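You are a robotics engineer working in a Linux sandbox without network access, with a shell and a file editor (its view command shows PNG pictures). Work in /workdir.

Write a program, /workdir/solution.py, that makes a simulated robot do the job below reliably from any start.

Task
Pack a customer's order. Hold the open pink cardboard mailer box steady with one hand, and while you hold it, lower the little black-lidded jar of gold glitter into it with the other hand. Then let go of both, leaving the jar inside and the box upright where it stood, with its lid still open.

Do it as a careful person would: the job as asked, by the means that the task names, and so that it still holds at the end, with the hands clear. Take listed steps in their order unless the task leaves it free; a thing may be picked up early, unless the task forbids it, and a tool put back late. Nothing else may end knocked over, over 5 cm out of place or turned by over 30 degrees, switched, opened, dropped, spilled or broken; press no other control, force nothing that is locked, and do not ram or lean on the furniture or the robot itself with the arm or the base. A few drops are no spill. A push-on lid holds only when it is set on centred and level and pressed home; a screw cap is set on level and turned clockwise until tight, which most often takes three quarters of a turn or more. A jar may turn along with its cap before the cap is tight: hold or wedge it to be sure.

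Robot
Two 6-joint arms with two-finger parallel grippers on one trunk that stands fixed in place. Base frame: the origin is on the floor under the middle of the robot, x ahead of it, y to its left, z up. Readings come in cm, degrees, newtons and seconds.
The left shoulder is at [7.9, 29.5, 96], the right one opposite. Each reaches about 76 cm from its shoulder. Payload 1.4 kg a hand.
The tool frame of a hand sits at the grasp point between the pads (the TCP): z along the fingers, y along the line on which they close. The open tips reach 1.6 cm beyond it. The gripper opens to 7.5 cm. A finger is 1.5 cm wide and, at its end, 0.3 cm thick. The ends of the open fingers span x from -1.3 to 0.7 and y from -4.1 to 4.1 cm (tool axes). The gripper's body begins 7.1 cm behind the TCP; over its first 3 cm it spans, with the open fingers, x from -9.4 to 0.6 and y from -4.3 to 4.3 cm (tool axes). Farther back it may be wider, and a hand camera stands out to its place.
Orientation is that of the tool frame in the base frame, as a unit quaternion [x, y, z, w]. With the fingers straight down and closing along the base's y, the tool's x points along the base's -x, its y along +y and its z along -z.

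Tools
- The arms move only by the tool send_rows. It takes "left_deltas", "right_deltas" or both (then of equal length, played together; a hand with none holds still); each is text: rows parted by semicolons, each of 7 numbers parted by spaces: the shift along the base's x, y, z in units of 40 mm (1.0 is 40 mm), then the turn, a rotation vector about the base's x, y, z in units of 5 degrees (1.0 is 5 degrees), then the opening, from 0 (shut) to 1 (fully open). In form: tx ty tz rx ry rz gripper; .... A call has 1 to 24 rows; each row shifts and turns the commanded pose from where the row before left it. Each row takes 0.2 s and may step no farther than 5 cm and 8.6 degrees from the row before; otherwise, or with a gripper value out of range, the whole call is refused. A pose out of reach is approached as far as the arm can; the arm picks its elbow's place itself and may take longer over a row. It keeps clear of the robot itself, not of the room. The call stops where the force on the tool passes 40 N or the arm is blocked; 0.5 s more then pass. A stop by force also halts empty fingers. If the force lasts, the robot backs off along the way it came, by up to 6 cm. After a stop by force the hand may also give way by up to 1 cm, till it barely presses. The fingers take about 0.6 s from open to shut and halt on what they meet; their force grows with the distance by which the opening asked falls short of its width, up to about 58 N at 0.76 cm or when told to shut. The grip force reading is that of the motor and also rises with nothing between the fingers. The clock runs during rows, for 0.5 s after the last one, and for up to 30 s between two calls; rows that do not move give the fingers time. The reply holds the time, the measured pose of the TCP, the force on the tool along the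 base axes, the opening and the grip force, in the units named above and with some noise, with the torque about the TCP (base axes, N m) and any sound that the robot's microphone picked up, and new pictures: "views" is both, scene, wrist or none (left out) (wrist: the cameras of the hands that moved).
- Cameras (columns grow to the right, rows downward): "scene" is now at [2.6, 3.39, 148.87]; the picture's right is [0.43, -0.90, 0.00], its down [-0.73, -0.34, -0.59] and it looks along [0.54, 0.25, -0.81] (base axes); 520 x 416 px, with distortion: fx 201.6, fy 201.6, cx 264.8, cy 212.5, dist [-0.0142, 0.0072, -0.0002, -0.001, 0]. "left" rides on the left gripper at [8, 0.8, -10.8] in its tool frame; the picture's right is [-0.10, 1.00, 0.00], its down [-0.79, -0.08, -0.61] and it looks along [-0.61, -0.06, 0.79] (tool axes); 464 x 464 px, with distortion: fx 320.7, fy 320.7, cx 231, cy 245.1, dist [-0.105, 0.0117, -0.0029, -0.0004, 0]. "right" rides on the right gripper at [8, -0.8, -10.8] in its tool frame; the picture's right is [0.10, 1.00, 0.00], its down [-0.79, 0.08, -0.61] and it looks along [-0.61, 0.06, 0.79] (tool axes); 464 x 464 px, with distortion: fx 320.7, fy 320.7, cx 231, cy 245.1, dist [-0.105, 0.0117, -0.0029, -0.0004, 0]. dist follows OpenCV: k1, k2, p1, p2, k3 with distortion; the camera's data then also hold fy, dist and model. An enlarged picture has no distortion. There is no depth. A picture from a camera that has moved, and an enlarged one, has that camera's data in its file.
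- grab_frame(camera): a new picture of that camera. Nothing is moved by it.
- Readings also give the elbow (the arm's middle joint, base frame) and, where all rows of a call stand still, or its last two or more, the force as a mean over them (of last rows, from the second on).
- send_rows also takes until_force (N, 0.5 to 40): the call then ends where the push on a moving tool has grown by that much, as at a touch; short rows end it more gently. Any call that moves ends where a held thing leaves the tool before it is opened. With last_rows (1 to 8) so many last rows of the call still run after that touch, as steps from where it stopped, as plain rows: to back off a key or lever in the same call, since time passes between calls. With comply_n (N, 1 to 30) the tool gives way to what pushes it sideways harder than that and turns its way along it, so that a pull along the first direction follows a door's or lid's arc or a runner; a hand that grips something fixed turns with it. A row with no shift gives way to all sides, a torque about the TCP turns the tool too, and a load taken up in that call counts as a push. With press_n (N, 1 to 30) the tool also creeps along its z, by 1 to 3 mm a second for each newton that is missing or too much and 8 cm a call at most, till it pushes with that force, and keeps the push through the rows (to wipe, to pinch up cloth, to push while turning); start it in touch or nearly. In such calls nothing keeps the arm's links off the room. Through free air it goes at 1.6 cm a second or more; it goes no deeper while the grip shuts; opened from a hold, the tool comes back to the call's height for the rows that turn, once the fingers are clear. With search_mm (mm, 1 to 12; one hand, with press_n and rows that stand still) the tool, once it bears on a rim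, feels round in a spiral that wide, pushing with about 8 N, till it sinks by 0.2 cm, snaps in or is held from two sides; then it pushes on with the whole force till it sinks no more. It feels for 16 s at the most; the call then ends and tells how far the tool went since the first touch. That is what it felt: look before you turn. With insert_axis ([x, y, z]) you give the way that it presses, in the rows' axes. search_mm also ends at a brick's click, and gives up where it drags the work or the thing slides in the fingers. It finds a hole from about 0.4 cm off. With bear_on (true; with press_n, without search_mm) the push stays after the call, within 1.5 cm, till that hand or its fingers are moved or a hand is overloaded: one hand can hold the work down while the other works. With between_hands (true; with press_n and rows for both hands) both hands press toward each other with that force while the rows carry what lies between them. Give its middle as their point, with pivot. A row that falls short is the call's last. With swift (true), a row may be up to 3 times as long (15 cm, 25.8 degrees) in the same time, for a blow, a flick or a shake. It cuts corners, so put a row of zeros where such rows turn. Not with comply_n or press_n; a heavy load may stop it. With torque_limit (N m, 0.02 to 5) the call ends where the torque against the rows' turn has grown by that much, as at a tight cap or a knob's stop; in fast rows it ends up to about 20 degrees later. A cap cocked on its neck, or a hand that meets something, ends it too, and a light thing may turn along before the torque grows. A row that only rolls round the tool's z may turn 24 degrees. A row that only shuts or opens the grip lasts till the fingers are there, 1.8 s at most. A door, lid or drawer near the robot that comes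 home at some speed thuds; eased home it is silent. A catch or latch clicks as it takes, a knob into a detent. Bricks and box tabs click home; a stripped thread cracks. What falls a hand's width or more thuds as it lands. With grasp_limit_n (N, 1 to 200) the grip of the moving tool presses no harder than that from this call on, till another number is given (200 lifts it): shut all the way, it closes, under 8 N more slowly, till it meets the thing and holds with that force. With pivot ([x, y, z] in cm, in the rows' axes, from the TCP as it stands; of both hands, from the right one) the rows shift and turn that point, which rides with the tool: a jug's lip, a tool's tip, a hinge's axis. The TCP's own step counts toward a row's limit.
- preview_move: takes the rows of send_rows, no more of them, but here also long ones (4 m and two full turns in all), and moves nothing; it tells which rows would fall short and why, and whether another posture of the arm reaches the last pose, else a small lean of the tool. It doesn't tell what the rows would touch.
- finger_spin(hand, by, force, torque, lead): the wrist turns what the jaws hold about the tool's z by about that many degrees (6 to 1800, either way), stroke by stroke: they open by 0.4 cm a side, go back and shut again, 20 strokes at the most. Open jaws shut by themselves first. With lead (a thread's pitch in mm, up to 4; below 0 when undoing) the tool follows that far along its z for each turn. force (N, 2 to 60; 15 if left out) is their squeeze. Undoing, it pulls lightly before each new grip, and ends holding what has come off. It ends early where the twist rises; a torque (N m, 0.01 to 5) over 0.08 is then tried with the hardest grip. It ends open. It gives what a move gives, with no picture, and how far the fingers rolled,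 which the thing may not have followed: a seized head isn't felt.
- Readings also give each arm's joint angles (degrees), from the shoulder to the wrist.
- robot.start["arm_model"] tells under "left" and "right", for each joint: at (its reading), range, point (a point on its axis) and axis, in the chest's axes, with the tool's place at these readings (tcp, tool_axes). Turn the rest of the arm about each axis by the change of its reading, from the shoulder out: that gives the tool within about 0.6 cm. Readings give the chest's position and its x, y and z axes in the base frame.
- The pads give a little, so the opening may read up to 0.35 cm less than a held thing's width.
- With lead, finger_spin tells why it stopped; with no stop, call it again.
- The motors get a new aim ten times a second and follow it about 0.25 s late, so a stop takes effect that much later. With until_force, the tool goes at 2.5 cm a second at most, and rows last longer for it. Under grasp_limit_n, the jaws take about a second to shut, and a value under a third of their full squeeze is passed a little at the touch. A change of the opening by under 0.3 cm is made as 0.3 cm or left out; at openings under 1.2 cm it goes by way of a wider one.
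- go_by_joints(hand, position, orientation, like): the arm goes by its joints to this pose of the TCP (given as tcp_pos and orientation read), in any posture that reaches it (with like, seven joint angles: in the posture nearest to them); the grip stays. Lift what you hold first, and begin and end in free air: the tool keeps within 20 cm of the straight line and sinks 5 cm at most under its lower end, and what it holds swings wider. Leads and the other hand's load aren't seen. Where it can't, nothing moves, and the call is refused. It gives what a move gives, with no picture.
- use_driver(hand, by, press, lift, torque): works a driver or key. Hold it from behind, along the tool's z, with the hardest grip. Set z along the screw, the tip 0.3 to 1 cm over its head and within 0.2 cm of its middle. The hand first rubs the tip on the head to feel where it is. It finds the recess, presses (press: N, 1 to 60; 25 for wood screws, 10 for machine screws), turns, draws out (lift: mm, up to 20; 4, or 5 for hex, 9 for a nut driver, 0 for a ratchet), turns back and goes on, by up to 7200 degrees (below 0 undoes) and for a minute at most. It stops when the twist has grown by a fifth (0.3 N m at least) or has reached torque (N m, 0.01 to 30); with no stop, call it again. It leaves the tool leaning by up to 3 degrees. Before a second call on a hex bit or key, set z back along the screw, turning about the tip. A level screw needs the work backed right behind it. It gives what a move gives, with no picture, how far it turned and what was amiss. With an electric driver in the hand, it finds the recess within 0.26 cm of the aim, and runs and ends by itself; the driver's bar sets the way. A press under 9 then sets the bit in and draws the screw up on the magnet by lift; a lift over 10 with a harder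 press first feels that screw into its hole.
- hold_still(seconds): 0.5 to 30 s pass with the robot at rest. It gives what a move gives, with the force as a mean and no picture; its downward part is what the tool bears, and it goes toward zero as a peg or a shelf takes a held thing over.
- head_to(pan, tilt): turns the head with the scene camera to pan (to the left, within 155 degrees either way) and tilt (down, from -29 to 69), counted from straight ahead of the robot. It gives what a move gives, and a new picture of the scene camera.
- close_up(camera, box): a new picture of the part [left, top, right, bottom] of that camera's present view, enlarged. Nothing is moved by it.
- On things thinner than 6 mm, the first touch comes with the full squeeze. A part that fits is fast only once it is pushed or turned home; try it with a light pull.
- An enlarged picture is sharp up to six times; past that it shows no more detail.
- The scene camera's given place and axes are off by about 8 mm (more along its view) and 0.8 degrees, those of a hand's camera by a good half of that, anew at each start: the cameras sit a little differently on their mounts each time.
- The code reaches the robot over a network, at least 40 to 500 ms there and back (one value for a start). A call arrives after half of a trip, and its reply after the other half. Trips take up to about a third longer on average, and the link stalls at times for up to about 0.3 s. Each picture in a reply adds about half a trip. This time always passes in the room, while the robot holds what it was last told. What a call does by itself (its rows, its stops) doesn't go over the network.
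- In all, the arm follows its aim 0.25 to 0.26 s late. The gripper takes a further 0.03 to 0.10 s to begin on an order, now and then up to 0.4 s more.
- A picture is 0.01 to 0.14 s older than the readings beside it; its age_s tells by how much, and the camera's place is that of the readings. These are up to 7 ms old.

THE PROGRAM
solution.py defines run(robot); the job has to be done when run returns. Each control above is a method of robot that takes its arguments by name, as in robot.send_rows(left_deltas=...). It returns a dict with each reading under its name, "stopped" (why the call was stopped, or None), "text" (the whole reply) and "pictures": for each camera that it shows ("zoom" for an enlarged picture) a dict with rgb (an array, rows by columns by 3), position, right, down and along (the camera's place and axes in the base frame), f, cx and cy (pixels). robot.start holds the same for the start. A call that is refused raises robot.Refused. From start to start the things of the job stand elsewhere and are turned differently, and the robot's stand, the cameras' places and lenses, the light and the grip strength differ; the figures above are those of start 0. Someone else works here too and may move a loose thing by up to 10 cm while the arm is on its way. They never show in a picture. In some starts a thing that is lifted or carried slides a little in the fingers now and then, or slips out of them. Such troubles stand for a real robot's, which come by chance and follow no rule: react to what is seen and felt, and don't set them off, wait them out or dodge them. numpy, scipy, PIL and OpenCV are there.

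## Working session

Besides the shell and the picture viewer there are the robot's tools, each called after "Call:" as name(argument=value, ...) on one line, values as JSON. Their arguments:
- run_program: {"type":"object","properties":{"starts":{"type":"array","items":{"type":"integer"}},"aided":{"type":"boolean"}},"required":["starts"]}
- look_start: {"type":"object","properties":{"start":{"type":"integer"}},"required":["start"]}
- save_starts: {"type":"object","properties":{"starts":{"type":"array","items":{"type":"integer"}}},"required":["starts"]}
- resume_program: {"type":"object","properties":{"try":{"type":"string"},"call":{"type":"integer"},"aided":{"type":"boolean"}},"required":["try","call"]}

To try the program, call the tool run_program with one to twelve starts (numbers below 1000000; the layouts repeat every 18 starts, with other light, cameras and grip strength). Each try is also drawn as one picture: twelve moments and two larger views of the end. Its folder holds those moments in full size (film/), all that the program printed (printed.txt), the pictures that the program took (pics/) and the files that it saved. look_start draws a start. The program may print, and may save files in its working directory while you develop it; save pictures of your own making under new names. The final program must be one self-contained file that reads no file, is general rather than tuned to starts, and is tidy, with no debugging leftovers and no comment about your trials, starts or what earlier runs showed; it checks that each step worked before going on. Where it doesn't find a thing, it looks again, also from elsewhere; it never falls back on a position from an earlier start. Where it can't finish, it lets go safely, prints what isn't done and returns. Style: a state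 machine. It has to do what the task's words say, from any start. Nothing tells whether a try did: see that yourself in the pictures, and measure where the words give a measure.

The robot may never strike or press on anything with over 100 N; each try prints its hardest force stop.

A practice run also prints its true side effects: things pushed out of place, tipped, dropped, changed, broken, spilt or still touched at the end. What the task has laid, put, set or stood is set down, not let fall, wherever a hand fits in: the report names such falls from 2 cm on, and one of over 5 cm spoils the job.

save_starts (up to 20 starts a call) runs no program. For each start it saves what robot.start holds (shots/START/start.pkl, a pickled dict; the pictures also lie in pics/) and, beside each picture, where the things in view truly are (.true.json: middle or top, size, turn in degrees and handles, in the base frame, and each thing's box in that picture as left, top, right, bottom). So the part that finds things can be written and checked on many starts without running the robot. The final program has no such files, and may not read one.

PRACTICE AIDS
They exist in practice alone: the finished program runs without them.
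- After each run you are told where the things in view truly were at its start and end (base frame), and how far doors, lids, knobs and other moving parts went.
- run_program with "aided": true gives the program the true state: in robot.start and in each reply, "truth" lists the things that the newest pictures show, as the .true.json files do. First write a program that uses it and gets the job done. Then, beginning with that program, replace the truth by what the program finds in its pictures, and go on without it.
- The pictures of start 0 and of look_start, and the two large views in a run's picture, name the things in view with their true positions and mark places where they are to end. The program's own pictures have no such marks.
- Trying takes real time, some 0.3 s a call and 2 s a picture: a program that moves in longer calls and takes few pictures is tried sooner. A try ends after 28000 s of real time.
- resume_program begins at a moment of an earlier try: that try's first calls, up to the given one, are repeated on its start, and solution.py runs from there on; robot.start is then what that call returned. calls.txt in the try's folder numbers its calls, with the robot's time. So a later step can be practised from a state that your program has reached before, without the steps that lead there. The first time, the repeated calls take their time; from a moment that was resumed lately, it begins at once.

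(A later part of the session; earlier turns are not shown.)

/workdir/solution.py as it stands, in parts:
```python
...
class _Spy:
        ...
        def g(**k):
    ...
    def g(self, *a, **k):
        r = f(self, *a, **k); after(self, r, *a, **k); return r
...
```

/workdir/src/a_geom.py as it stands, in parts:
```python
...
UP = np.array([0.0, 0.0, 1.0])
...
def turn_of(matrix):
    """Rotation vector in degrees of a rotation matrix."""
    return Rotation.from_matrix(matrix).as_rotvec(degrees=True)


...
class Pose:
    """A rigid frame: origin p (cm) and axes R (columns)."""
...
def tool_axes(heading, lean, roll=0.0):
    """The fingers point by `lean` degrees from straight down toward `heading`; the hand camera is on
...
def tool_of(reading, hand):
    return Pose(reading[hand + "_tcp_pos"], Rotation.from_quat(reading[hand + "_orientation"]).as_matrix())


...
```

```bash
cd /workdir && ls runs | tail -30 && cut -c1-220 runs/023_start136/calls.txt | head -60; cat src/z_debug.py src/y_fault.py; cat tmp/s2.py
```

```text
020_start121
020_start122
020_start123
020_start124
021_start115
021_start125
021_start126
021_start127
021_start128
021_start129
021_start130
021_start131
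021_start132
021_start133
021_start134
021_start135
022_start136
022_start137
022_start138
022_start139
022_start147
022_start151
023_start129
023_start136
023_start147
023_start154
023_start165
023_start169
023_start172
023_start183
1 3.6 s send_rows
2 6.6 s send_rows
3 7.8 s head_to
4 8.0 s close_up
5 9.6 s close_up
6 22.6 s send_rows
7 22.7 s grab_frame
8 27.4 s send_rows
9 27.4 s grab_frame
10 29.8 s send_rows
11 29.9 s grab_frame
12 32.0 s send_rows
13 32.1 s grab_frame
14 35.7 s send_rows
15 35.8 s grab_frame
16 38.7 s send_rows
17 38.8 s grab_frame
18 43.7 s send_rows
19 43.8 s grab_frame
20 46.0 s send_rows
21 46.1 s grab_frame
22 49.6 s send_rows
23 49.7 s grab_frame
24 51.9 s send_rows
25 52.0 s grab_frame
26 54.6 s send_rows
27 55.8 s send_rows
28 59.5 s send_rows
29 60.3 s send_rows
30 60.4 s grab_frame
31 62.2 s send_rows
32 62.3 s grab_frame
33 67.8 s send_rows
34 67.9 s grab_frame
35 68.1 s grab_frame
36 68.3 s grab_frame
37 70.0 s send_rows
38 71.2 s send_rows
39 73.0 s send_rows
40 73.1 s grab_frame
41 74.8 s send_rows
42 76.0 s send_rows
43 77.2 s send_rows
44 78.2 s send_rows
45 78.3 s grab_frame
46 79.7 s send_rows
47 81.1 s send_rows
48 82.5 s send_rows
49 82.8 s grab_frame
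50 85.1 s send_rows
51 87.3 s send_rows
52 88.3 s send_rows
53 90.5 s send_rows
54 92.6 s send_rows
55 97.4 s send_rows
56 103.1 s send_rows
57 104.3 s send_rows
58 105.4 s head_to
59 105.6 s close_up
60 106.3 s close_up


# ---------------------------------------------------------------- practice-only logging
import pickle as _pickle, time as _time
np.set_printoptions(precision=2, suppress=True, linewidth=220)
_D = dict(truth={}, log=[], state="", job=None, lines=[])
def _say(*a): _D["lines"].append(" ".join(str(x) for x in a))
class _Spy:
    def __init__(s, robot):
        s._r = robot; s.start = robot.start; s.Refused = robot.Refused; s.n = 0; s._take(robot.start)
    def _take(s, r):
        for t in r.get("truth") or []: _D["truth"][t["name"]] = t
    def __getattr__(s, name):
        f = getattr(s._r, name)
        def g(**k):
            r = f(**k); s._take(r); s.n += 1
            if name == "send_rows":
                h = "left" if "left_deltas" in k else "right"; rows = k[h + "_deltas"].split(";")
                tot = np.array([[float(v) for v in x.split()] for x in rows]).sum(0)
                _say("  #%d %.1fs %s n=%d d=%s r=%s %s -> %s w=%.2f g=%.0f F=%s %s" % (s.n, r["clock"], h[0], len(rows), tot[:3] * 4, (tot[3:6] * 5).round(1),
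                     {a: b for a, b in k.items() if "deltas" not in a} or "", np.array(r[h + "_tcp_pos"]), r[h + "_grip_width"], r[h + "_grasp_force"], np.array(r[h + "_wrist_force"]).round(0), r["stopped"] or ""))
                for l in r["text"].split("\n"):
                    if "reach" in l or "sound" in l or "short" in l: _say("     !", l)
            for cam, pic in (r.get("pictures") or {}).items():
                job = _D["job"]
                _D["log"].append(dict(n=s.n, state=_D["state"], cam=cam, pic=pic, truth=dict(_D["truth"]),
                                      r={a: b for a, b in job.rig.reading.items() if a not in ("pictures", "text", "arm_model", "truth")}))
            return r
        return g
def _wrap(cls, name, after):
    f = getattr(cls, name)
    def g(self, *a, **k):
        r = f(self, *a, **k); after(self, r, *a, **k); return r
    setattr(cls, name, g)
def _tb():
    t = _D["truth"].get("mailer box"); j = _D["truth"].get("glitter jar")
    return "truth box %s %s/%s jar %s/%s" % (t and t["centre"], t and t["yaw"], t and t["tilt"], j and j["centre"], j and j["tilt"])
def _view_after(self, v, *a, **k):
    if not a and not k: _D["log"][-1].update(pose=(v.pose.p, v.pose.R), tool=(v.tool.p, v.tool.R), world=_D["job"].world and (_D["job"].world.box.p, _D["job"].world.box.R, _D["job"].world.jar))
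_wrap(Hand, "view", _view_after)
def _fit_after(self, fit, hand, view, *a, **k):
    e = self.world.box @ fit.pose.inverse(); T = e @ view.tool
    _say("  fit", hand.name[0], fit.good, "ov %.2f ed %d db %.2f" % (fit.overlap, fit.edges, fit.doubt), "d", T.p - view.tool.p, turn_of(e.R).round(1), "bias", hand.shift, turn_of(hand.twist).round(1), "cam", hand.camera_shift, "%.2f" % hand.camera_contrast, "at", self.world.box.local(T.p))
    if _D["log"]: _D["log"][-1]["box"] = (fit.pose.p, fit.pose.R, fit.lid_angle)
_wrap(Job, "fit_box", _fit_after)
def _jar_after(self, r, view, guess, *a):
    _say("  jar", self.good, self.foot, "from", np.array(guess), "sh %.2f dk %.2f g %.2f db %.2f" % (self.share, self.darkness, self.gold, self.doubt))
    if _D["log"]: _D["log"][-1].setdefault("jars", []).append((self.foot, self.good))
_wrap(JarFit, "__init__", _jar_after)
_wrap(Job, "box_in_scene", lambda s, f, v: _say("  scene box", f and (f.pose.p, round(f.pose.yaw, 1), round(f.lid_angle, 1), round(f.overlap, 2), f.edges)))
_drift = jar_drift
def jar_drift(*a):
    r = _drift(*a); _say("  drift", r and np.array(r), _tb()); return r
_route = plan_route
def plan_route(*a, **k):
    r = _route(*a, **k); _say("  route gap %.1f to" % r[1], r[0][-1]); return r
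def _state(name):
    f = getattr(Job, name)
    def g(self):
        _D["state"] = name; _say(name.upper(), "%.0fs" % self.rig.reading["clock"], _tb())
        try: r = f(self)
        except Trouble as t: _say("  TROUBLE", t); raise
        if name.startswith("plan") and self.plan: _say("  plan %.2f" % self.plan.cost, self.holder.name, "hold", self.world.box.local(self.plan.hold[:3]), self.plan.hold[3:], "pick", self.plan.pick, "place", self.world.box.local(self.plan.place[:3]), self.plan.place[3:])
        return r
    setattr(Job, name, g)
for _s in State:
    if _s is not State.END: _state(_s.name.lower())
def run(robot):
    job = _D["job"] = Job(_Spy(robot))
    try: job.run()
    finally:
        _say("END %.0fs" % job.rig.reading["clock"], _tb())
        open("trace.txt", "w").write("\n".join(_D["lines"]) + "\n"); _pickle.dump(_D["log"], open("log.pkl", "wb"))


# ---------------------------------------------------------------- practice-only fault injection
_F = dict(done=False)
def _rng(job): return np.random.default_rng(int(abs(np.sum(job.rig.robot.start["pictures"]["scene"]["rgb"][::7, ::7].astype(int)))))
_survey = Job.survey
def _fsurvey(self):
    r = _survey(self)
    if not _F["done"] and FAULT in ("jar", "box"):
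        _F["done"] = True; g = _rng(self); W = self.world
        for _ in range(200):
            a = g.uniform(0, 2 * np.pi); d = g.uniform(4, 10) * np.array([np.cos(a), np.sin(a), 0])
            box, jar = (W.box, W.jar + d) if FAULT == "jar" else (Pose(W.box.p + d, turn([0, 0, W.box.yaw + g.uniform(-15, 15)])), W.jar)
            x, y, _z = box.local(jar)
            if (abs(y) > 14 or x > 11.5 or x < -17) and jar[0] < 61 and 34 < box.p[0] < 57: break
        W.box, W.jar = box, jar; self.box_stood = box; print("FAULT", FAULT, d.round(1))
    return r
Job.survey = _fsurvey
_follow = Hand.follow
def _ffollow(self, stances, pace):
    job = _D["job"]
    if FAULT == "drop" and not _F["done"] and _D["state"] == "carry_jar":
        _F["done"] = True; share = _rng(job).uniform(0.3, 1.0); print("FAULT drop", round(share, 2))
        rows = self.rows_through([stance_pose(s) for s in stances], pace); n = max(int(share * len(rows)), 2)
        self.send(rows[:n - 1] + [rows[n - 1][:6] + [0.68]] + [r[:6] + [0.68] for r in rows[n:n + 1]])
        self.send([self.still()])
        raise Trouble("dropped")
    return _follow(self, stances, pace)
Hand.follow = _ffollow
exec(open('/workdir/tmp/lib.py').read())
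rows=[]
for pat in sys.argv[1:]:
  for p in sorted(glob.glob('/workdir/runs/%s_*/log.pkl'%pat)):
    L=pickle.load(open(p,'rb'))
    es=[e for e in L if e['state']=='lower_jar' and 'box' in e and e['r'][e['cam']+'_grip_width']>3 and e['r'][e['cam']+'_grip_width']<4.6]
    if not es: continue
    e=es[-1]; t=e['truth']; B=Pose(np.array(t['mailer box']['centre'])-2*UP,turn([0,0,t['mailer box']['yaw']]))
    T=B@Pose(*e['box'][:2]).inverse()@Pose(*e['tool']); s=stance_of(T); h=np.radians(s[3])
    d=np.array(t['glitter jar']['centre'])-1.6*UP-T.p
    rows.append([d[0]*np.cos(h)+d[1]*np.sin(h),-d[0]*np.sin(h)+d[1]*np.cos(h),-d[2]])
    print(p[14:-8].ljust(13),'fwd %5.2f side %5.2f height %.2f'%tuple(rows[-1]),'lean %.0f w %.2f'%(s[4],e['r'][e['cam']+'_grip_width']))
print(np.mean(rows,0),np.std(rows,0))
```

```bash
cd /workdir && cut -c1-260 runs/023_start136/trace.txt | sed -n 30,95p
```

```text
  route gap 3.2 to [38.05  6.   87.48 20.   40.    0.  ]
  #20 46.0s r n=6 d=[ 0.15  4.32 -8.43] r=[  9.7 -16.4 -19.8]  -> [39.22  6.98 88.97] w=7.50 g=0 F=[2. 3. 1.] 
  fit r True ov 0.99 ed 145 db 0.08 d [-0.16 -0.19 -0.09] [0.1 0.4 0.1] bias [-1.15 -0.7  -1.57] [ 0.6 -0.8 -4.4] cam [ 0.15 -0.14  0.33] 0.83 at [ 0.46 -8.39 13.08]
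PLAN_PACKING 46s truth box [46.7, 10.3, 78.0] -71.0/0 jar [54.0, -8.0, 77.6]/0
  plan 0.26 left hold [4.68 7.71 3.63] [-105.65   50.72   14.23] pick [52.74 -9.02 76.53 20.   40.    0.  ] place [-0.   -4.    2.65] [20. 40.  0.]
PICK_JAR 46s truth box [46.7, 10.3, 78.0] -71.0/0 jar [54.0, -8.0, 77.6]/0
  route gap 3.6 to [50.93 -9.68 82.83 20.   40.    0.  ]
  #22 49.6s r n=9 d=[ 13.01 -15.78  -4.49] r=[ 0.  -1.  -0.9]  -> [51.71 -8.96 84.28] w=7.50 g=0 F=[-3. -1.  1.] 
  jar True [52.79 -9.13 73.88] from [53.12 -8.89 74.23] sh 1.00 dk 0.96 g 0.50 db 0.13
  #24 51.9s r n=7 d=[ 2.01  0.58 -2.45] r=[ 0.5 -0.2  0.6]  -> [53.75 -8.24 82.1 ] w=7.50 g=0 F=[-4. -1.  1.] 
  jar True [52.78 -9.12 74.28] from [52.79 -9.13 74.23] sh 0.83 dk 0.85 g 0.54 db 0.11
  #26 54.6s r n=8 d=[-0.05 -0.13 -4.21] r=[ 0.1  0.1 -0. ]  -> [54.22 -8.14 78.42] w=7.50 g=0 F=[0. 1. 0.] 
  #27 55.8s r n=3 d=[-0.52 -0.23 -0.53] r=[-0.3  0.9 -0.1]  -> [53.64 -8.41 77.77] w=7.50 g=0 F=[0. 0. 2.] 
  #28 59.5s r n=1 d=[0. 0. 0.] r=[0. 0. 0.] {'grasp_limit_n': 7.5} -> [53.67 -8.41 77.75] w=4.06 g=6 F=[-1.  0.  1.] 
  #29 60.3s r n=1 d=[0. 0. 0.] r=[0. 0. 0.] {'grasp_limit_n': 20} -> [53.69 -8.43 77.76] w=4.03 g=17 F=[1. 1. 1.] 
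LIFT_JAR 60s truth box [46.7, 10.3, 78.0] -71.0/0 jar [54.1, -8.1, 77.6]/1
  #31 62.2s r n=6 d=[0.  0.  5.6] r=[0. 0. 0.]  -> [53.14 -8.71 81.8 ] w=4.03 g=17 F=[-0.  1. -2.] 
  drift [0. 0.] truth box [46.7, 10.3, 78.0] -71.0/0 jar [53.5, -8.4, 81.6]/2
CARRY_JAR 62s truth box [46.7, 10.3, 78.0] -71.0/0 jar [53.5, -8.4, 81.6]/2
  route gap 1.9 to [41.85  7.87 82.   20.   40.    0.  ]
  #33 67.8s r n=23 d=[-9.99 17.47  1.56] r=[ 0.2 -1.5  0. ]  -> [43.51  8.41 84.45] w=4.03 g=16 F=[-2. -3.  0.] 
  drift [0. 0.] truth box [46.7, 10.3, 78.0] -71.0/0 jar [43.9, 8.6, 84.1]/1
LOWER_JAR 68s truth box [46.7, 10.3, 78.0] -71.0/0 jar [43.9, 8.6, 84.1]/1
  fit l True ov 0.89 ed 59 db 0.16 d [ 0.13 -0.1   0.06] [ 0.9  0.5 -1.9] bias [-0.93 -1.58 -1.91] [0.1 0.7 1.6] cam [-0.27 -0.16 -0.01] 0.90 at [4.57 7.64 3.7 ]
  fit r True ov 0.99 ed 92 db 0.06 d [-0.05 -0.67 -0.25] [ 0.6 -0.   1.8] bias [-1.3  -0.89 -1.36] [ 0.4 -0.5 -4.3] cam [ 0.15 -0.14  0.33] 0.83 at [ 0.77 -3.94  8.57]
  #37 70.0s r n=4 d=[-0.3   1.03 -0.71] r=[-1.   0.8 -1.5]  -> [43.28  9.69 83.85] w=4.03 g=16 F=[ 0. -1.  0.] 
  #38 71.2s r n=3 d=[-0.07 -0.25 -0.11] r=[-0.4  0.1 -1. ]  -> [43.24  9.54 83.78] w=4.03 g=16 F=[-1. -2.  1.] 
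  #39 73.0s r n=6 d=[-0.03 -0.1  -2.79] r=[-0.2  0.  -0.3]  -> [43.19  9.54 81.3 ] w=4.03 g=16 F=[1. 1. 2.] 
  fit r True ov 0.99 ed 118 db 0.03 d [-0.   -0.03 -0.01] [-0.1  0.2  0.4] bias [-1.35 -1.56 -1.61] [-1.2 -0.7 -5.4] cam [ 0.15 -0.14  0.33] 0.83 at [-0.38 -3.83  5.41]
  #41 74.8s r n=5 d=[ 0.02 -0.07 -2.33] r=[ 0.2 -0.3 -0.3]  -> [43.15  9.5  79.02] w=4.03 g=17 F=[-0. -1.  2.] 
  #42 76.0s r n=3 d=[ 0.   0.  -0.6] r=[0. 0. 0.]  -> [43.27  9.58 78.45] w=4.03 g=16 F=[-0.  0.  2.] 
  #43 77.2s r n=3 d=[ 0.   0.  -0.6] r=[0. 0. 0.]  -> [43.44  9.8  78.4 ] w=4.03 g=16 F=[-0. -1.  3.] 
RELEASE_JAR 77s truth box [46.7, 10.4, 78.0] -71.0/0 jar [43.8, 10.0, 78.0]/1
  #44 78.2s r n=1 d=[0. 0. 0.] r=[0. 0. 0.]  -> [43.47  9.9  78.45] w=5.33 g=0 F=[-0. -1.  3.] 
  #46 79.7s r n=4 d=[0.  0.  1.3] r=[0. 0. 0.]  -> [43.46  9.87 78.5 ] w=5.33 g=0 F=[ 0. -0. -0.] 
  #47 81.1s r n=4 d=[0.01 0.03 1.25] r=[0. 0. 0.]  -> [42.89  9.21 78.6 ] w=5.33 g=0 F=[-0. -0. -3.] 
  #48 82.5s r n=4 d=[0.58 0.69 1.15] r=[ 1.8 -1.4  0.2]  -> [43.27  9.63 79.57] w=5.33 g=0 F=[-2. -3. -2.] 
  drift [4.82 1.73] truth box [46.7, 10.4, 78.0] -71.0/0 jar [43.8, 9.2, 79.1]/1
  #50 85.1s r n=8 d=[0.   0.   4.28] r=[0. 0. 0.]  -> [43.48  9.81 83.71] w=5.33 g=0 F=[ 0.  0. -3.] 
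  route gap 2.2 to [38.27  6.71 86.53 19.74 40.22  0.24]
  #51 87.3s r n=5 d=[-3.85 -1.51  4.44] r=[-0.3  0.2  0. ]  -> [39.92  8.57 88.74] w=5.33 g=0 F=[ 0. -1. -2.] 
RELEASE_BOX 87s truth box [46.7, 10.4, 78.0] -71.0/0 jar [40.5, 8.2, 88.2]/1
  #52 88.3s l n=1 d=[0. 0. 0.] r=[0. 0. 0.]  -> [55.31  8.85 79.74] w=5.64 g=0 F=[ 4. -0.  0.] 
  #53 90.5s l n=8 d=[0.  0.  4.4] r=[0. 0. 0.]  -> [54.89  9.03 82.86] w=5.64 g=0 F=[ 2.  0. -2.] 
  route gap 2.1 to [  54.37    9.3    84.04 -105.31   40.68   13.78]
  #54 92.6s l n=4 d=[0.41 1.85 3.09] r=[ 9.1 -4.   2.3]  -> [55.52 11.08 86.13] w=5.64 g=0 F=[ 0.  0. -1.] 
CHECK 93s truth box [46.7, 10.4, 78.0] -71.0/0 jar [40.4, 8.3, 88.3]/1
  route gap 3.0 to [ 26. -44. 100. -20.  10.   0.]
  #55 97.4s r n=21 d=[-12.56 -50.99  12.84] r=[ -0.7  30.1 -39.6]  -> [ 27.2  -42.25 102.32] w=7.50 g=0 F=[-2.  3. -3.] 
  route gap 2.8 to [ 26.  44. 100.  20.  10.   0.]
  #56 103.1s l n=24 d=[-26.45  32.58  15.87] r=[  2.4  34.4 124.6]  -> [ 29.41  43.6  102.85] w=7.50 g=0 F=[-0. -2. -2.] 
  #57 104.3s l n=3 d=[-2.15  1.94 -0.14] r=[-0.8  1.1  3.2]  -> [ 27.26  45.58 102.83] w=7.50 g=0 F=[2. 0. 2.] 
  scene box (array([45.6 ,  9.36, 74.3 ]), np.float64(-71.0), np.float64(115.7), np.float64(0.99), 199)
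  route gap 2.8 to [ 38.42  10.68  93.23 -30.    10.     0.  ]
  #65 116.0s l n=15 d=[ 12.15 -33.29  -7.69] r=[ -1.   -0.5 -49.4]  -> [39.   12.23 95.16] w=7.50 g=0 F=[-5.  2. -1.] 
  fit l True ov 0.99 ed 138 db 0.12 d [-0.15  0.52  0.24] [ 0.3 -2.4  0.9] bias [-0.93 -1.58 -1.91] [0.1 0.7 1.6] cam [-0.27 -0.16 -0.01] 0.90 at [-4.24 -6.72 19.19]
  jar False [46.71 -6.2  74.13] from [46.46 -6.16 74.3 ] sh 0.08 dk 1.26 g 0.23 db 0.80
  jar False [62.98 18.9  73.99] from [63.46 19.34 74.3 ] sh 0.10 dk 0.91 g 0.42 db 0.83
  route gap 3.1 to [ 26.  44. 100.  20.  10.   0.]
  #68 120.4s l n=14 d=[-11.92  32.83   6.5 ] r=[-1.3  2.  48.6]  -> [ 27.01  44.83 101.39] w=7.50 g=0 F=[-3. -2. -2.] 
  route gap 3.4 to [37.6   2.65 95.69 40.   20.    0.  ]
  #69 125.8s r n=19 d=[11.7  46.55 -5.09] r=[ 2.  -8.4 60.6]  -> [39.23  4.15 97.49] w=7.50 g=0 F=[-5. -6. -3.] 
  fit r True ov 0.99 ed 198 db 0.17 d [0.28 1.04 0.02] [-0.9 -1.  -2. ] bias [-1.36 -1.59 -1.62] [-1.5 -0.5 -5.7] cam [ 0.15 -0.14  0.33] 0.83 at [ 3.07 -9.02 21.56]
  jar True [66.16 28.03 74.43] from [66.1  28.86 74.3 ] sh 0.75 dk 0.96 g 0.37 db 0.75
  route gap 4.1 to [ 26. -44. 100. -20.  10.   0.]
  #72 131.0s r n=19 d=[-12.16 -47.59   4.11] r=[ -0.6   9.8 -58. ]  -> [ 26.73 -43.23 101.31] w=7.50 g=0 F=[-1.  2. -2.] 
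```

```bash
cd /workdir && cp -r src tmp/src_v023 && mkdir -p tmp/exp && cat > tmp/exp/e1.py <<'EOF'

np.set_printoptions(precision=2, suppress=True, linewidth=220)
def run(robot):
    st = {"r": robot.start}
    def send(rows, **k):
        st["r"] = robot.send_rows(right_deltas="; ".join(" ".join("%.4f" % v for v in r) for r in rows), **k); return st["r"]
    def pos(): return np.array(st["r"]["right_tcp_pos"])
    def move(d, o, n=4):
        d = np.array(d, float); return send([[*(d / n / 4), 0, 0, 0, o]] * n + [[0, 0, 0, 0, 0, 0, o]] * 2)
    def jar():
        r = robot.grab_frame(camera="right")
        t = [t for t in r["truth"] if t["name"] == "glitter jar"]
        return (np.array(t[0]["centre"]), t[0]["tilt"]) if t else (None, None)
    def goto(p, o, tol=0.08):
        for _ in range(6):
            m = p - pos()
            if np.abs(m).max() < tol: break
            move(m, o)
    p0 = pos(); j0, _ = jar(); print("start", p0, j0)
    for forces in ((7.5,), (7.5, 12), (7.5, 20), (7.5, 20), (7.5, 30)):
        j, _ = jar(); goto(p0 + (j - j0) * [1, 1, 0], 1.0)
        for f in forces: r = send([[0] * 7], grasp_limit_n=f)
        w = r["right_grip_width"]; p = pos()
        send([[0] * 6 + [0.707]])
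        move([0, 0, 4.5], 0.707)
        j1, tilt = jar()
        print(forces, "rel", p - p0 - (j - j0), "w %.2f" % w, "jar", j1, tilt, "CLING" if j1[2] > 78 else "")
        goto(p, 0.707, 0.3)
        if j1[2] > 78: move([0, 0, -2.5], 0.707); move([0, 0, 2.5], 0.707)
EOF
cat src/a_geom.py tmp/exp/e1.py > solution.py
```

```text
(no output)
```

Call:
resume_program(try="023_start136", call=27, aided=true)

```text
start 136: the program ran to its end; ended at 151 s after 63 calls; force stops 0; side effects: mailer is still touched; picture: runs/024_start136/film.png
truly, at the start (base frame, cm): mailer box middle [46.4, 9.8, 78.0], turned -68.0 degrees; glitter jar middle [54.0, -8.0, 77.6], turned -90.0 degrees; mailer lid middle [43.4, 17.3, 85.9], turned to 115.0 degrees (shut 0.0, open 115.0); lid middle [54.0, -8.0, 79.1], turned -90.0 degrees
truly, at the end (base frame, cm): mailer box middle [46.6, 10.4, 78.0], turned -71.0 degrees; glitter jar middle [55.6, -9.1, 77.6], turned -83.0 degrees; lid middle [55.6, -9.1, 79.1], turned -83.0 degrees; kitchen scale tare button middle [67.4, 10.5, 77.9], slid to -0.0 (shut 0.0, open 0.2); mailer lid middle [44.0, 18.1, 85.9], turned to 115.0 degrees (shut 0.0, open 115.0); kitchen scale middle [76.0, 16.0, 76.9], turned -90.0 degrees; plastic spoon middle [76.3, -21.9, 80.5], turned -137.0 degrees; mixing tub middle [76.0, -25.0, 79.9], turned -76.0 degrees; blue pouch zip middle [76.7, -35.9, 76.8], turned to -0.0 degrees (shut 0.0, open 70.0); work towel middle [82.8, -30.0, 76.3], its own corners [[63.8, 0.1, 76.3], [63.8, -59.9, 76.3], [101.9, -60.0, 76.3], [101.8, 0.0, 76.3]], 100% lying open; pigment pouch middle [73.9, -39.0, 76.8], turned -42.0 degrees; vanilla oil bottle middle [79.0, 36.0, 80.6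], turned -81.0 degrees; lid middle [79.0, 36.0, 84.9], turned -81.0 degrees; cherry oil bottle middle [78.0, 44.0, 80.6], turned -89.0 degrees; lid middle [78.0, 44.0, 84.9], turned -89.0 degrees; spare mixing tub middle [98.5, 12.0, 79.4], turned -82.0 degrees
truly, parts that move: mailer lid turns from 0 (shut) to 115 (open) degrees: 115 at the start, 114.8 to 115 on the way, 115 at the end; kitchen scale tare button slides from 0 (shut) to 2 (open) mm: -0 at the start, -0 to -0 on the way, -0 at the end; blue pouch zip turns from 0 (shut) to 70 (open) degrees: -0 at the start, -0 to -0 on the way, -0 at the end
start [53.65 -8.39 77.77] [54.  -8.  77.6]
(7.5,) rel [0.04 0.02 0.  ] w 4.06 jar [53.6 -8.9 80.3] 2 CLING
(7.5, 12) rel [ 0.01 -0.02 -0.11] w 4.03 jar [55.3 -8.3 77.6] 0 
(7.5, 20) rel [-0.26 -0.15 -0.14] w 4.03 jar [55.3 -8.4 77.6] 0 
(7.5, 20) rel [ 0.01  0.11 -0.03] w 4.03 jar [55.4 -8.5 77.6] 0 
(7.5, 30) rel [0.02 0.01 0.1 ] w 4.00 jar [55.7 -9.1 77.6] 0
```

```bash
cd /workdir && cat > tmp/exp/e2.py <<'EOF'

np.set_printoptions(precision=2, suppress=True, linewidth=220)
def run(robot):
    import json
    cfg = json.load(open("/workdir/tmp/exp/cfg.json"))
    st = {"r": robot.start}; g = np.random.default_rng(cfg["seed"]); out = open("scan.txt", "w")
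    def send(rows, **k):
        st["r"] = robot.send_rows(right_deltas="; ".join(" ".join("%.4f" % v for v in r) for r in rows), **k); return st["r"]
    def pose(): return tool_of(st["r"], "right")
    def move(d, o, n=3, rot=(0, 0, 0), **k):
        d = np.array(d, float); rot = np.array(rot, float); n = max(n, int(np.linalg.norm(rot) / 4) + 1)
        return send([[*(d / n / 4), *(rot / n / 5), o]] * n + [[0, 0, 0, 0, 0, 0, o]] * 1, **k)
    def jar(r):
        t = [t for t in r["truth"] if t["name"] == "glitter jar"][0]
        return np.array(t["centre"]), t["tilt"], t["yaw"]
    def goto(P, o, tol=0.12, n=4):
        for _ in range(n):
            m = P.p - pose().p; rot = turn_of(P.R @ pose().R.T)
            if np.abs(m).max() < tol and np.linalg.norm(rot) < 1.5: break
            move(m, o, rot=rot)
    P0 = pose(); j0 = jar(robot.grab_frame(camera="right"))[0]; j = j0; yaw = -90
    h0, lean0 = 20.0, 40.0
    ah = lambda h: np.array([np.cos(np.radians(h)), np.sin(np.radians(h)), 0])
    sd = lambda h: np.cross(UP, ah(h))
    bias = (j0 - 1.6 * UP - 0.72 * ah(h0) + 2.13 * UP) - P0.p
    twist = P0.R.T @ tool_axes(h0, lean0)
    for i in range(cfg["n"]):
        fwd, hgt = g.uniform(*cfg["fwd"]), g.uniform(*cfg["height"]); h = h0 + g.uniform(*cfg["dh"]); lean = cfg["lean"]
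        side = np.clip((j0 - j) @ sd(h), -0.15, 0.15)
        P = Pose(j - 1.6 * UP - fwd * ah(h) + hgt * UP + side * sd(h) - bias, tool_axes(h, lean) @ twist.T)
        goto(P, 1.0)
        for f in cfg["forces"]: r = send([[0] * 7], grasp_limit_n=f)
        w = r["right_grip_width"]; T = pose()
        send([[0] * 6 + [0.707]])
        r = move([0, 0, 2.6], 0.707, views="wrist")
        j1, tilt, yaw1 = jar(r); cling = j1[2] > 77.85
        R = T.R @ twist; hh = np.degrees(np.arctan2(-R[0, 1], R[1, 1])); d = j - 1.6 * UP - (T.p + bias)
        print(i, "%.2f %.2f %.2f %.1f %.1f %.0f %.2f %d" % (d @ ah(hh), -d[2], d @ sd(hh), np.degrees(np.arccos(-R[2, 2])), hh, yaw, w, cling), *j1, tilt, file=out, flush=True)
        for k in range(4):
            if j1[2] < 77.85: break
            goto(T, 0.707, 0.3, 2); move([0, 0, -2.0 - 0.5 * k], 0.707, 6); goto(Pose(T.p + 1.6 * UP, T.R), 0.707, 0.4, 3)
            j1, tilt, yaw1 = jar(robot.grab_frame(camera="right")); print("#  stroke", k, *j1, tilt, file=out, flush=True)
        j, yaw = j1, yaw1
        if tilt > 10 or j[2] > 77.85: break
EOF
echo '{"seed":1,"n":120,"fwd":[0.0,1.1],"height":[1.85,2.7],"dh":[-8,8],"lean":40,"forces":[7.5,20]}' > tmp/exp/cfg.json
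cat src/a_geom.py tmp/exp/e2.py > solution.py
```

```text
(no output)
```

Call:
resume_program(try="023_start136", call=27, aided=true)

```text
start 136: the program ran to its end; ended at 1481 s after 920 calls; force stops 1, the hardest at 40 N; side effects: mailer is still touched; picture: runs/025_start136/film.png
truly, at the start (base frame, cm): mailer box middle [46.4, 9.8, 78.0], turned -68.0 degrees; glitter jar middle [54.0, -8.0, 77.6], turned -90.0 degrees; mailer lid middle [43.4, 17.3, 85.9], turned to 115.0 degrees (shut 0.0, open 115.0); lid middle [54.0, -8.0, 79.1], turned -90.0 degrees
truly, at the end (base frame, cm): mailer box middle [46.8, 11.1, 78.1], turned -76.0 degrees; glitter jar middle [61.5, -20.2, 77.6], turned -87.0 degrees; lid middle [61.5, -20.2, 79.1], turned -87.0 degrees; plastic spoon middle [76.3, -21.9, 80.5], turned -137.0 degrees; mailer lid middle [44.9, 19.0, 85.8], turned to 115.0 degrees (shut 0.0, open 115.0); mixing tub middle [76.0, -25.0, 79.9], turned -76.0 degrees; kitchen scale middle [76.0, 16.0, 76.9], turned -90.0 degrees; blue pouch zip middle [76.7, -35.9, 76.8], turned to -0.0 degrees (shut 0.0, open 70.0); pigment pouch middle [73.9, -39.0, 76.8], turned -42.0 degrees; work towel middle [82.8, -30.0, 76.3], its own corners [[63.8, 0.1, 76.3], [63.8, -59.9, 76.3], [101.9, -60.0, 76.3], [101.8, 0.0, 76.3]], 100% lying open; foil pouch middle [89.5, -40.7, 77.6], turned -12.0 degrees; vanilla oil bottle middle [79.0, 36.0, 80.6], turned -81.0 degrees; lid middle [79.0, 36.0, 84.9], turned -81.0 degrees; cherry oil bottle middle [78.0, 44.0, 80.6], turned -89.0 degrees; lid middle [78.0, 44.0, 84.9], turned -89.0 degrees; spare mixing tub middle [98.5, 12.0, 79.4], turned -82.0 degrees
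truly, parts that move: mailer lid turns from 0 (shut) to 115 (open) degrees: 115 at the start, 115 to 115 on the way, 115 at the end; blue pouch zip turns from 0 (shut) to 70 (open) degrees: -0 at the start, -0 to -0 on the way, -0 at the end; kitchen scale tare button slides from 0 (shut) to 2 (open) mm: -0 at the start, -0 to -0 on the way, -0 at the end
```

```bash
cd /workdir && cat runs/025_start136/scan.txt | awk '{print}' | head -150
```

```text
0 0.51 2.60 -0.04 39.9 13.9 -90 4.03 0 54.1 -8.2 77.6 0
1 1.02 2.01 -0.16 40.2 19.3 -89 4.06 0 54.1 -8.2 77.6 0
2 0.84 2.15 -0.22 40.3 21.1 -90 4.03 1 53.5 -9.0 78.4 2
#  stroke 0 54.8 -8.4 77.6 0
3 0.18 2.34 -0.11 39.6 20.5 -81 3.97 0 54.8 -8.5 77.6 0
4 0.45 2.41 -0.16 39.5 16.6 -81 4.00 0 54.9 -8.6 77.6 0
5 0.50 1.79 0.05 40.0 18.3 -82 4.03 0 54.9 -8.8 77.6 0
6 0.26 1.89 -0.13 39.9 24.2 -82 4.03 0 54.9 -8.8 77.6 0
7 0.49 2.03 -0.16 39.4 27.7 -82 4.09 0 54.9 -8.8 77.6 0
8 1.25 2.35 -0.21 40.2 20.6 -82 4.03 0 55.0 -8.9 77.6 0
9 0.14 2.00 -0.14 40.2 27.6 -82 4.00 0 55.0 -8.9 77.6 0
10 0.44 1.81 -0.23 40.1 21.8 -82 4.03 0 55.0 -9.0 77.6 0
11 0.82 2.56 -0.12 40.1 27.0 -82 4.06 0 55.0 -9.0 77.6 0
12 -0.34 2.63 -0.15 40.8 19.0 -82 3.94 0 55.1 -9.1 77.6 0
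13 0.12 2.29 -0.21 40.0 25.9 -82 4.00 0 55.0 -9.1 77.6 0
14 0.81 1.79 -0.11 39.6 25.6 -82 4.06 0 55.1 -9.2 77.6 0
15 0.48 2.16 -0.06 40.0 23.8 -82 4.00 1 54.8 -10.2 78.4 2
#  stroke 0 56.3 -9.5 77.6 0
16 -0.08 2.64 0.02 40.4 22.6 -77 3.97 0 56.3 -9.6 77.6 0
17 0.98 1.78 -0.14 39.8 25.0 -78 4.03 0 56.3 -9.6 77.6 0
18 0.24 1.76 -0.12 40.1 25.9 -78 4.03 0 56.3 -9.6 77.6 0
19 1.01 2.60 -0.15 40.3 19.5 -78 4.03 0 56.6 -10.3 77.6 0
20 0.14 1.86 -0.09 40.4 22.5 -80 4.03 0 56.6 -10.3 77.6 0
21 0.75 2.72 -0.20 40.2 16.3 -79 4.09 0 56.6 -10.4 77.6 0
22 -0.08 2.54 -0.12 40.6 25.3 -80 3.97 0 56.6 -10.4 77.6 0
23 1.16 1.78 -0.17 39.7 19.6 -80 4.03 0 56.7 -10.6 77.6 0
24 1.00 2.13 -0.18 40.1 21.8 -81 4.03 0 56.9 -11.2 77.6 0
25 0.01 2.41 -0.09 39.8 26.6 -81 4.00 0 57.0 -11.3 77.6 0
26 1.01 2.67 -0.17 40.0 22.2 -81 4.03 0 57.0 -11.4 77.6 0
27 0.13 2.62 -0.22 40.4 15.2 -81 4.00 0 57.0 -11.6 77.6 0
28 0.95 1.74 -0.12 39.9 25.2 -81 4.06 0 57.1 -11.6 77.6 0
29 0.21 2.03 -0.17 39.8 17.1 -81 4.00 0 57.1 -11.8 77.6 0
30 0.78 1.83 -0.01 39.9 18.1 -81 4.06 0 57.1 -11.9 77.6 0
31 -0.14 2.11 -0.23 40.2 18.9 -81 3.94 0 57.1 -11.9 77.6 0
32 0.28 2.14 -0.05 39.6 17.6 -81 4.00 0 57.3 -12.2 77.6 0
33 0.78 2.63 -0.15 40.1 19.3 -81 4.03 0 57.3 -12.2 77.6 0
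34 1.06 2.18 -0.09 39.9 25.1 -82 4.03 0 57.3 -12.2 77.6 0
35 0.24 2.43 -0.15 40.3 14.9 -82 4.00 0 57.3 -12.4 77.6 0
36 1.18 1.94 -0.12 40.2 16.4 -82 4.03 0 57.3 -12.3 77.6 0
37 0.14 1.96 -0.21 39.7 24.3 -83 4.00 0 57.3 -12.4 77.6 0
38 0.66 2.24 -0.23 40.3 17.7 -83 4.00 0 57.4 -12.5 77.6 0
39 0.34 2.41 -0.14 40.2 19.5 -83 4.00 0 57.4 -12.5 77.6 0
40 0.77 2.27 -0.13 39.8 24.0 -83 4.03 0 57.4 -12.6 77.6 0
41 0.28 2.20 -0.17 40.2 17.8 -83 3.97 0 57.4 -12.6 77.6 0
42 0.03 1.92 -0.12 40.2 16.3 -83 4.00 0 57.5 -12.8 77.6 0
43 0.41 1.95 -0.09 39.8 21.3 -84 4.06 0 57.5 -12.9 77.6 0
44 1.09 2.61 -0.18 40.4 24.8 -84 4.06 0 57.5 -12.8 77.6 0
45 0.92 2.18 -0.17 39.9 26.9 -84 4.06 0 57.5 -12.8 77.6 0
46 0.89 2.12 -0.16 39.8 12.9 -84 4.03 0 57.6 -12.9 77.6 0
47 0.64 1.92 -0.06 39.7 14.2 -85 4.06 0 57.6 -12.9 77.6 0
48 0.61 2.33 -0.12 39.8 17.1 -85 4.00 0 57.6 -12.9 77.6 0
49 0.99 2.06 -0.16 39.8 14.3 -85 4.03 0 57.6 -13.0 77.6 0
50 1.14 1.99 -0.12 40.0 17.0 -85 4.03 0 57.6 -12.9 77.6 0
51 0.89 1.92 -0.06 40.1 23.7 -85 4.09 0 57.6 -13.0 77.6 0
52 0.24 2.05 -0.14 39.9 15.5 -85 4.03 0 57.7 -13.2 77.6 0
53 1.04 2.03 -0.13 39.7 27.7 -86 4.06 0 57.7 -13.2 77.6 0
54 0.91 2.09 -0.20 39.5 20.1 -86 4.03 0 57.5 -12.8 77.6 0
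55 0.29 2.11 -0.10 40.2 27.1 -85 4.03 0 57.6 -12.8 77.6 0
56 0.29 2.36 -0.18 40.0 24.0 -84 4.00 0 57.7 -12.9 77.6 0
57 0.40 2.28 -0.16 40.0 17.8 -84 4.00 0 57.8 -13.1 77.6 0
58 0.36 2.36 -0.16 40.2 11.9 -83 4.00 0 57.8 -13.3 77.6 0
59 0.68 2.43 -0.07 39.9 16.7 -84 4.03 0 57.8 -13.3 77.6 0
60 0.89 2.04 -0.09 39.6 15.1 -84 4.03 0 57.8 -13.5 77.6 0
61 1.01 1.84 -0.24 40.2 16.9 -85 4.06 0 57.8 -13.4 77.6 0
62 1.17 1.78 -0.15 39.9 25.8 -86 4.06 0 57.9 -13.4 77.6 0
63 0.72 2.36 -0.15 39.7 21.9 -86 4.03 0 57.9 -13.6 77.6 0
64 0.44 2.25 -0.17 39.6 12.1 -86 4.00 0 58.0 -13.8 77.6 0
65 0.67 1.90 -0.13 39.6 19.6 -86 4.06 0 58.0 -13.8 77.6 0
66 0.09 1.92 -0.18 40.1 21.2 -86 4.00 0 58.0 -13.8 77.6 0
67 0.36 2.68 -0.14 40.6 21.7 -85 4.06 0 58.0 -13.8 77.6 0
68 1.08 2.28 -0.12 39.8 21.7 -85 4.03 0 58.0 -13.8 77.6 0
69 0.20 2.56 -0.17 40.2 15.9 -86 4.00 0 58.0 -14.0 77.6 0
70 0.11 2.49 -0.11 40.0 20.6 -87 4.00 0 58.0 -14.0 77.6 0
71 0.87 2.23 -0.09 40.1 22.0 -87 4.03 1 57.8 -14.8 78.4 1
#  stroke 0 58.8 -14.4 77.6 0
72 0.12 1.95 -0.15 39.5 22.6 -89 4.03 0 58.8 -14.4 77.6 0
73 0.38 2.29 -0.04 40.3 27.4 -89 4.03 0 58.9 -14.5 77.6 0
74 0.13 2.09 -0.19 39.9 14.0 -89 4.00 0 58.9 -14.7 77.6 0
75 0.73 2.28 -0.17 40.2 14.3 -89 4.03 0 58.9 -14.7 77.6 0
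76 -0.27 2.11 -0.15 40.3 15.3 -89 3.94 0 58.9 -14.7 77.6 0
77 0.66 2.17 -0.12 39.9 27.4 -89 4.06 0 59.0 -14.7 77.6 0
78 0.91 2.86 -0.15 40.3 22.6 -89 4.09 0 59.0 -14.9 77.6 0
79 0.97 2.47 -0.14 40.0 12.2 -89 4.03 0 59.1 -15.1 77.6 0
80 0.20 1.93 -0.07 39.9 13.6 -89 4.03 0 59.1 -15.1 77.6 0
81 0.82 1.84 -0.20 39.7 16.6 -89 4.06 0 59.1 -15.1 77.6 0
82 0.16 1.91 -0.09 40.3 24.0 -89 4.03 0 59.1 -15.2 77.6 0
83 0.73 2.49 -0.15 40.2 12.4 -89 4.03 0 59.2 -15.4 77.6 0
84 0.35 2.30 -0.11 40.1 14.7 -90 4.00 0 59.2 -15.5 77.6 0
85 0.42 1.75 0.01 40.2 13.0 -89 4.03 0 59.3 -15.7 77.6 0
86 0.13 2.19 -0.12 40.2 19.4 -89 4.00 0 59.3 -15.8 77.6 0
87 0.83 2.43 -0.09 40.5 12.0 -89 4.03 0 59.4 -16.0 77.6 0
88 0.91 1.77 0.00 39.8 13.6 -89 4.06 0 59.4 -16.1 77.6 0
89 1.21 2.47 -0.06 39.7 17.4 -89 4.03 0 59.5 -16.1 77.6 0
90 0.16 2.18 -0.14 39.9 17.5 -87 3.97 0 59.5 -16.2 77.6 0
91 1.01 2.19 -0.19 40.1 13.1 -86 4.03 0 59.5 -16.4 77.6 0
92 1.21 2.10 -0.14 39.5 14.1 -85 4.03 0 59.5 -16.3 77.6 0
93 -0.05 2.33 -0.08 40.1 12.9 -86 3.97 0 59.6 -16.5 77.6 0
94 0.67 2.48 -0.15 40.1 12.3 -87 4.03 0 59.6 -16.6 77.6 0
95 0.64 2.66 -0.11 40.4 27.1 -87 4.09 0 59.6 -16.7 77.6 0
96 0.89 2.19 -0.16 39.8 14.4 -87 4.03 0 59.7 -16.9 77.6 0
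97 -0.04 1.96 -0.12 40.0 27.7 -87 4.00 0 59.7 -16.9 77.6 0
98 0.67 2.77 -0.19 40.2 17.4 -87 4.03 0 59.8 -17.1 77.6 0
99 0.88 1.73 -0.17 39.9 14.5 -87 4.06 0 59.9 -17.3 77.6 0
100 0.25 2.15 -0.06 40.1 21.0 -87 4.00 0 60.0 -17.4 77.6 0
101 0.72 2.11 -0.17 39.7 21.4 -86 4.03 1 59.5 -18.1 78.2 2
#  stroke 0 60.7 -17.8 77.6 0
102 0.79 2.15 -0.08 40.3 25.9 -90 4.06 0 60.8 -17.9 77.6 0
103 0.09 1.90 -0.21 39.9 20.8 -90 4.00 0 60.8 -18.1 77.6 0
104 0.63 2.27 -0.08 40.2 18.2 -88 4.03 0 60.9 -18.3 77.6 0
105 1.15 2.21 -0.13 39.9 21.6 -87 4.06 0 61.0 -18.4 77.6 0
106 -0.08 1.92 -0.03 40.1 14.9 -87 3.94 0 61.0 -18.7 77.6 0
107 0.26 2.72 -0.08 39.9 11.8 -87 4.00 0 61.0 -18.9 77.6 0
108 0.34 1.72 -0.14 40.0 22.6 -88 4.06 0 61.0 -18.9 77.6 0
109 0.15 1.74 -0.17 39.7 13.1 -88 4.03 0 61.1 -19.1 77.6 0
110 0.20 2.43 -0.02 40.2 24.9 -88 4.03 0 61.1 -19.3 77.6 0
111 0.49 1.88 -0.11 39.6 25.2 -88 4.09 0 61.2 -19.4 77.6 0
112 0.91 1.91 -0.10 39.9 24.7 -88 4.09 0 61.2 -19.5 77.6 0
113 1.04 1.83 -0.27 39.7 21.7 -88 4.06 0 61.3 -19.6 77.6 0
114 0.11 2.11 -0.18 40.2 19.7 -88 4.00 0 61.4 -19.8 77.6 0
115 0.59 2.33 -0.14 40.1 20.7 -87 4.03 0 61.4 -19.8 77.6 0
116 0.52 2.05 -0.24 39.4 16.5 -88 4.03 0 61.5 -19.9 77.6 0
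117 0.98 2.51 -0.08 40.1 16.9 -87 4.03 0 61.5 -20.1 77.6 0
118 0.03 2.30 -0.10 40.3 18.0 -87 3.97 0 61.5 -20.1 77.6 0
119 0.69 2.36 -0.22 40.2 12.4 -87 4.03 0 61.5 -20.2 77.6 0
```

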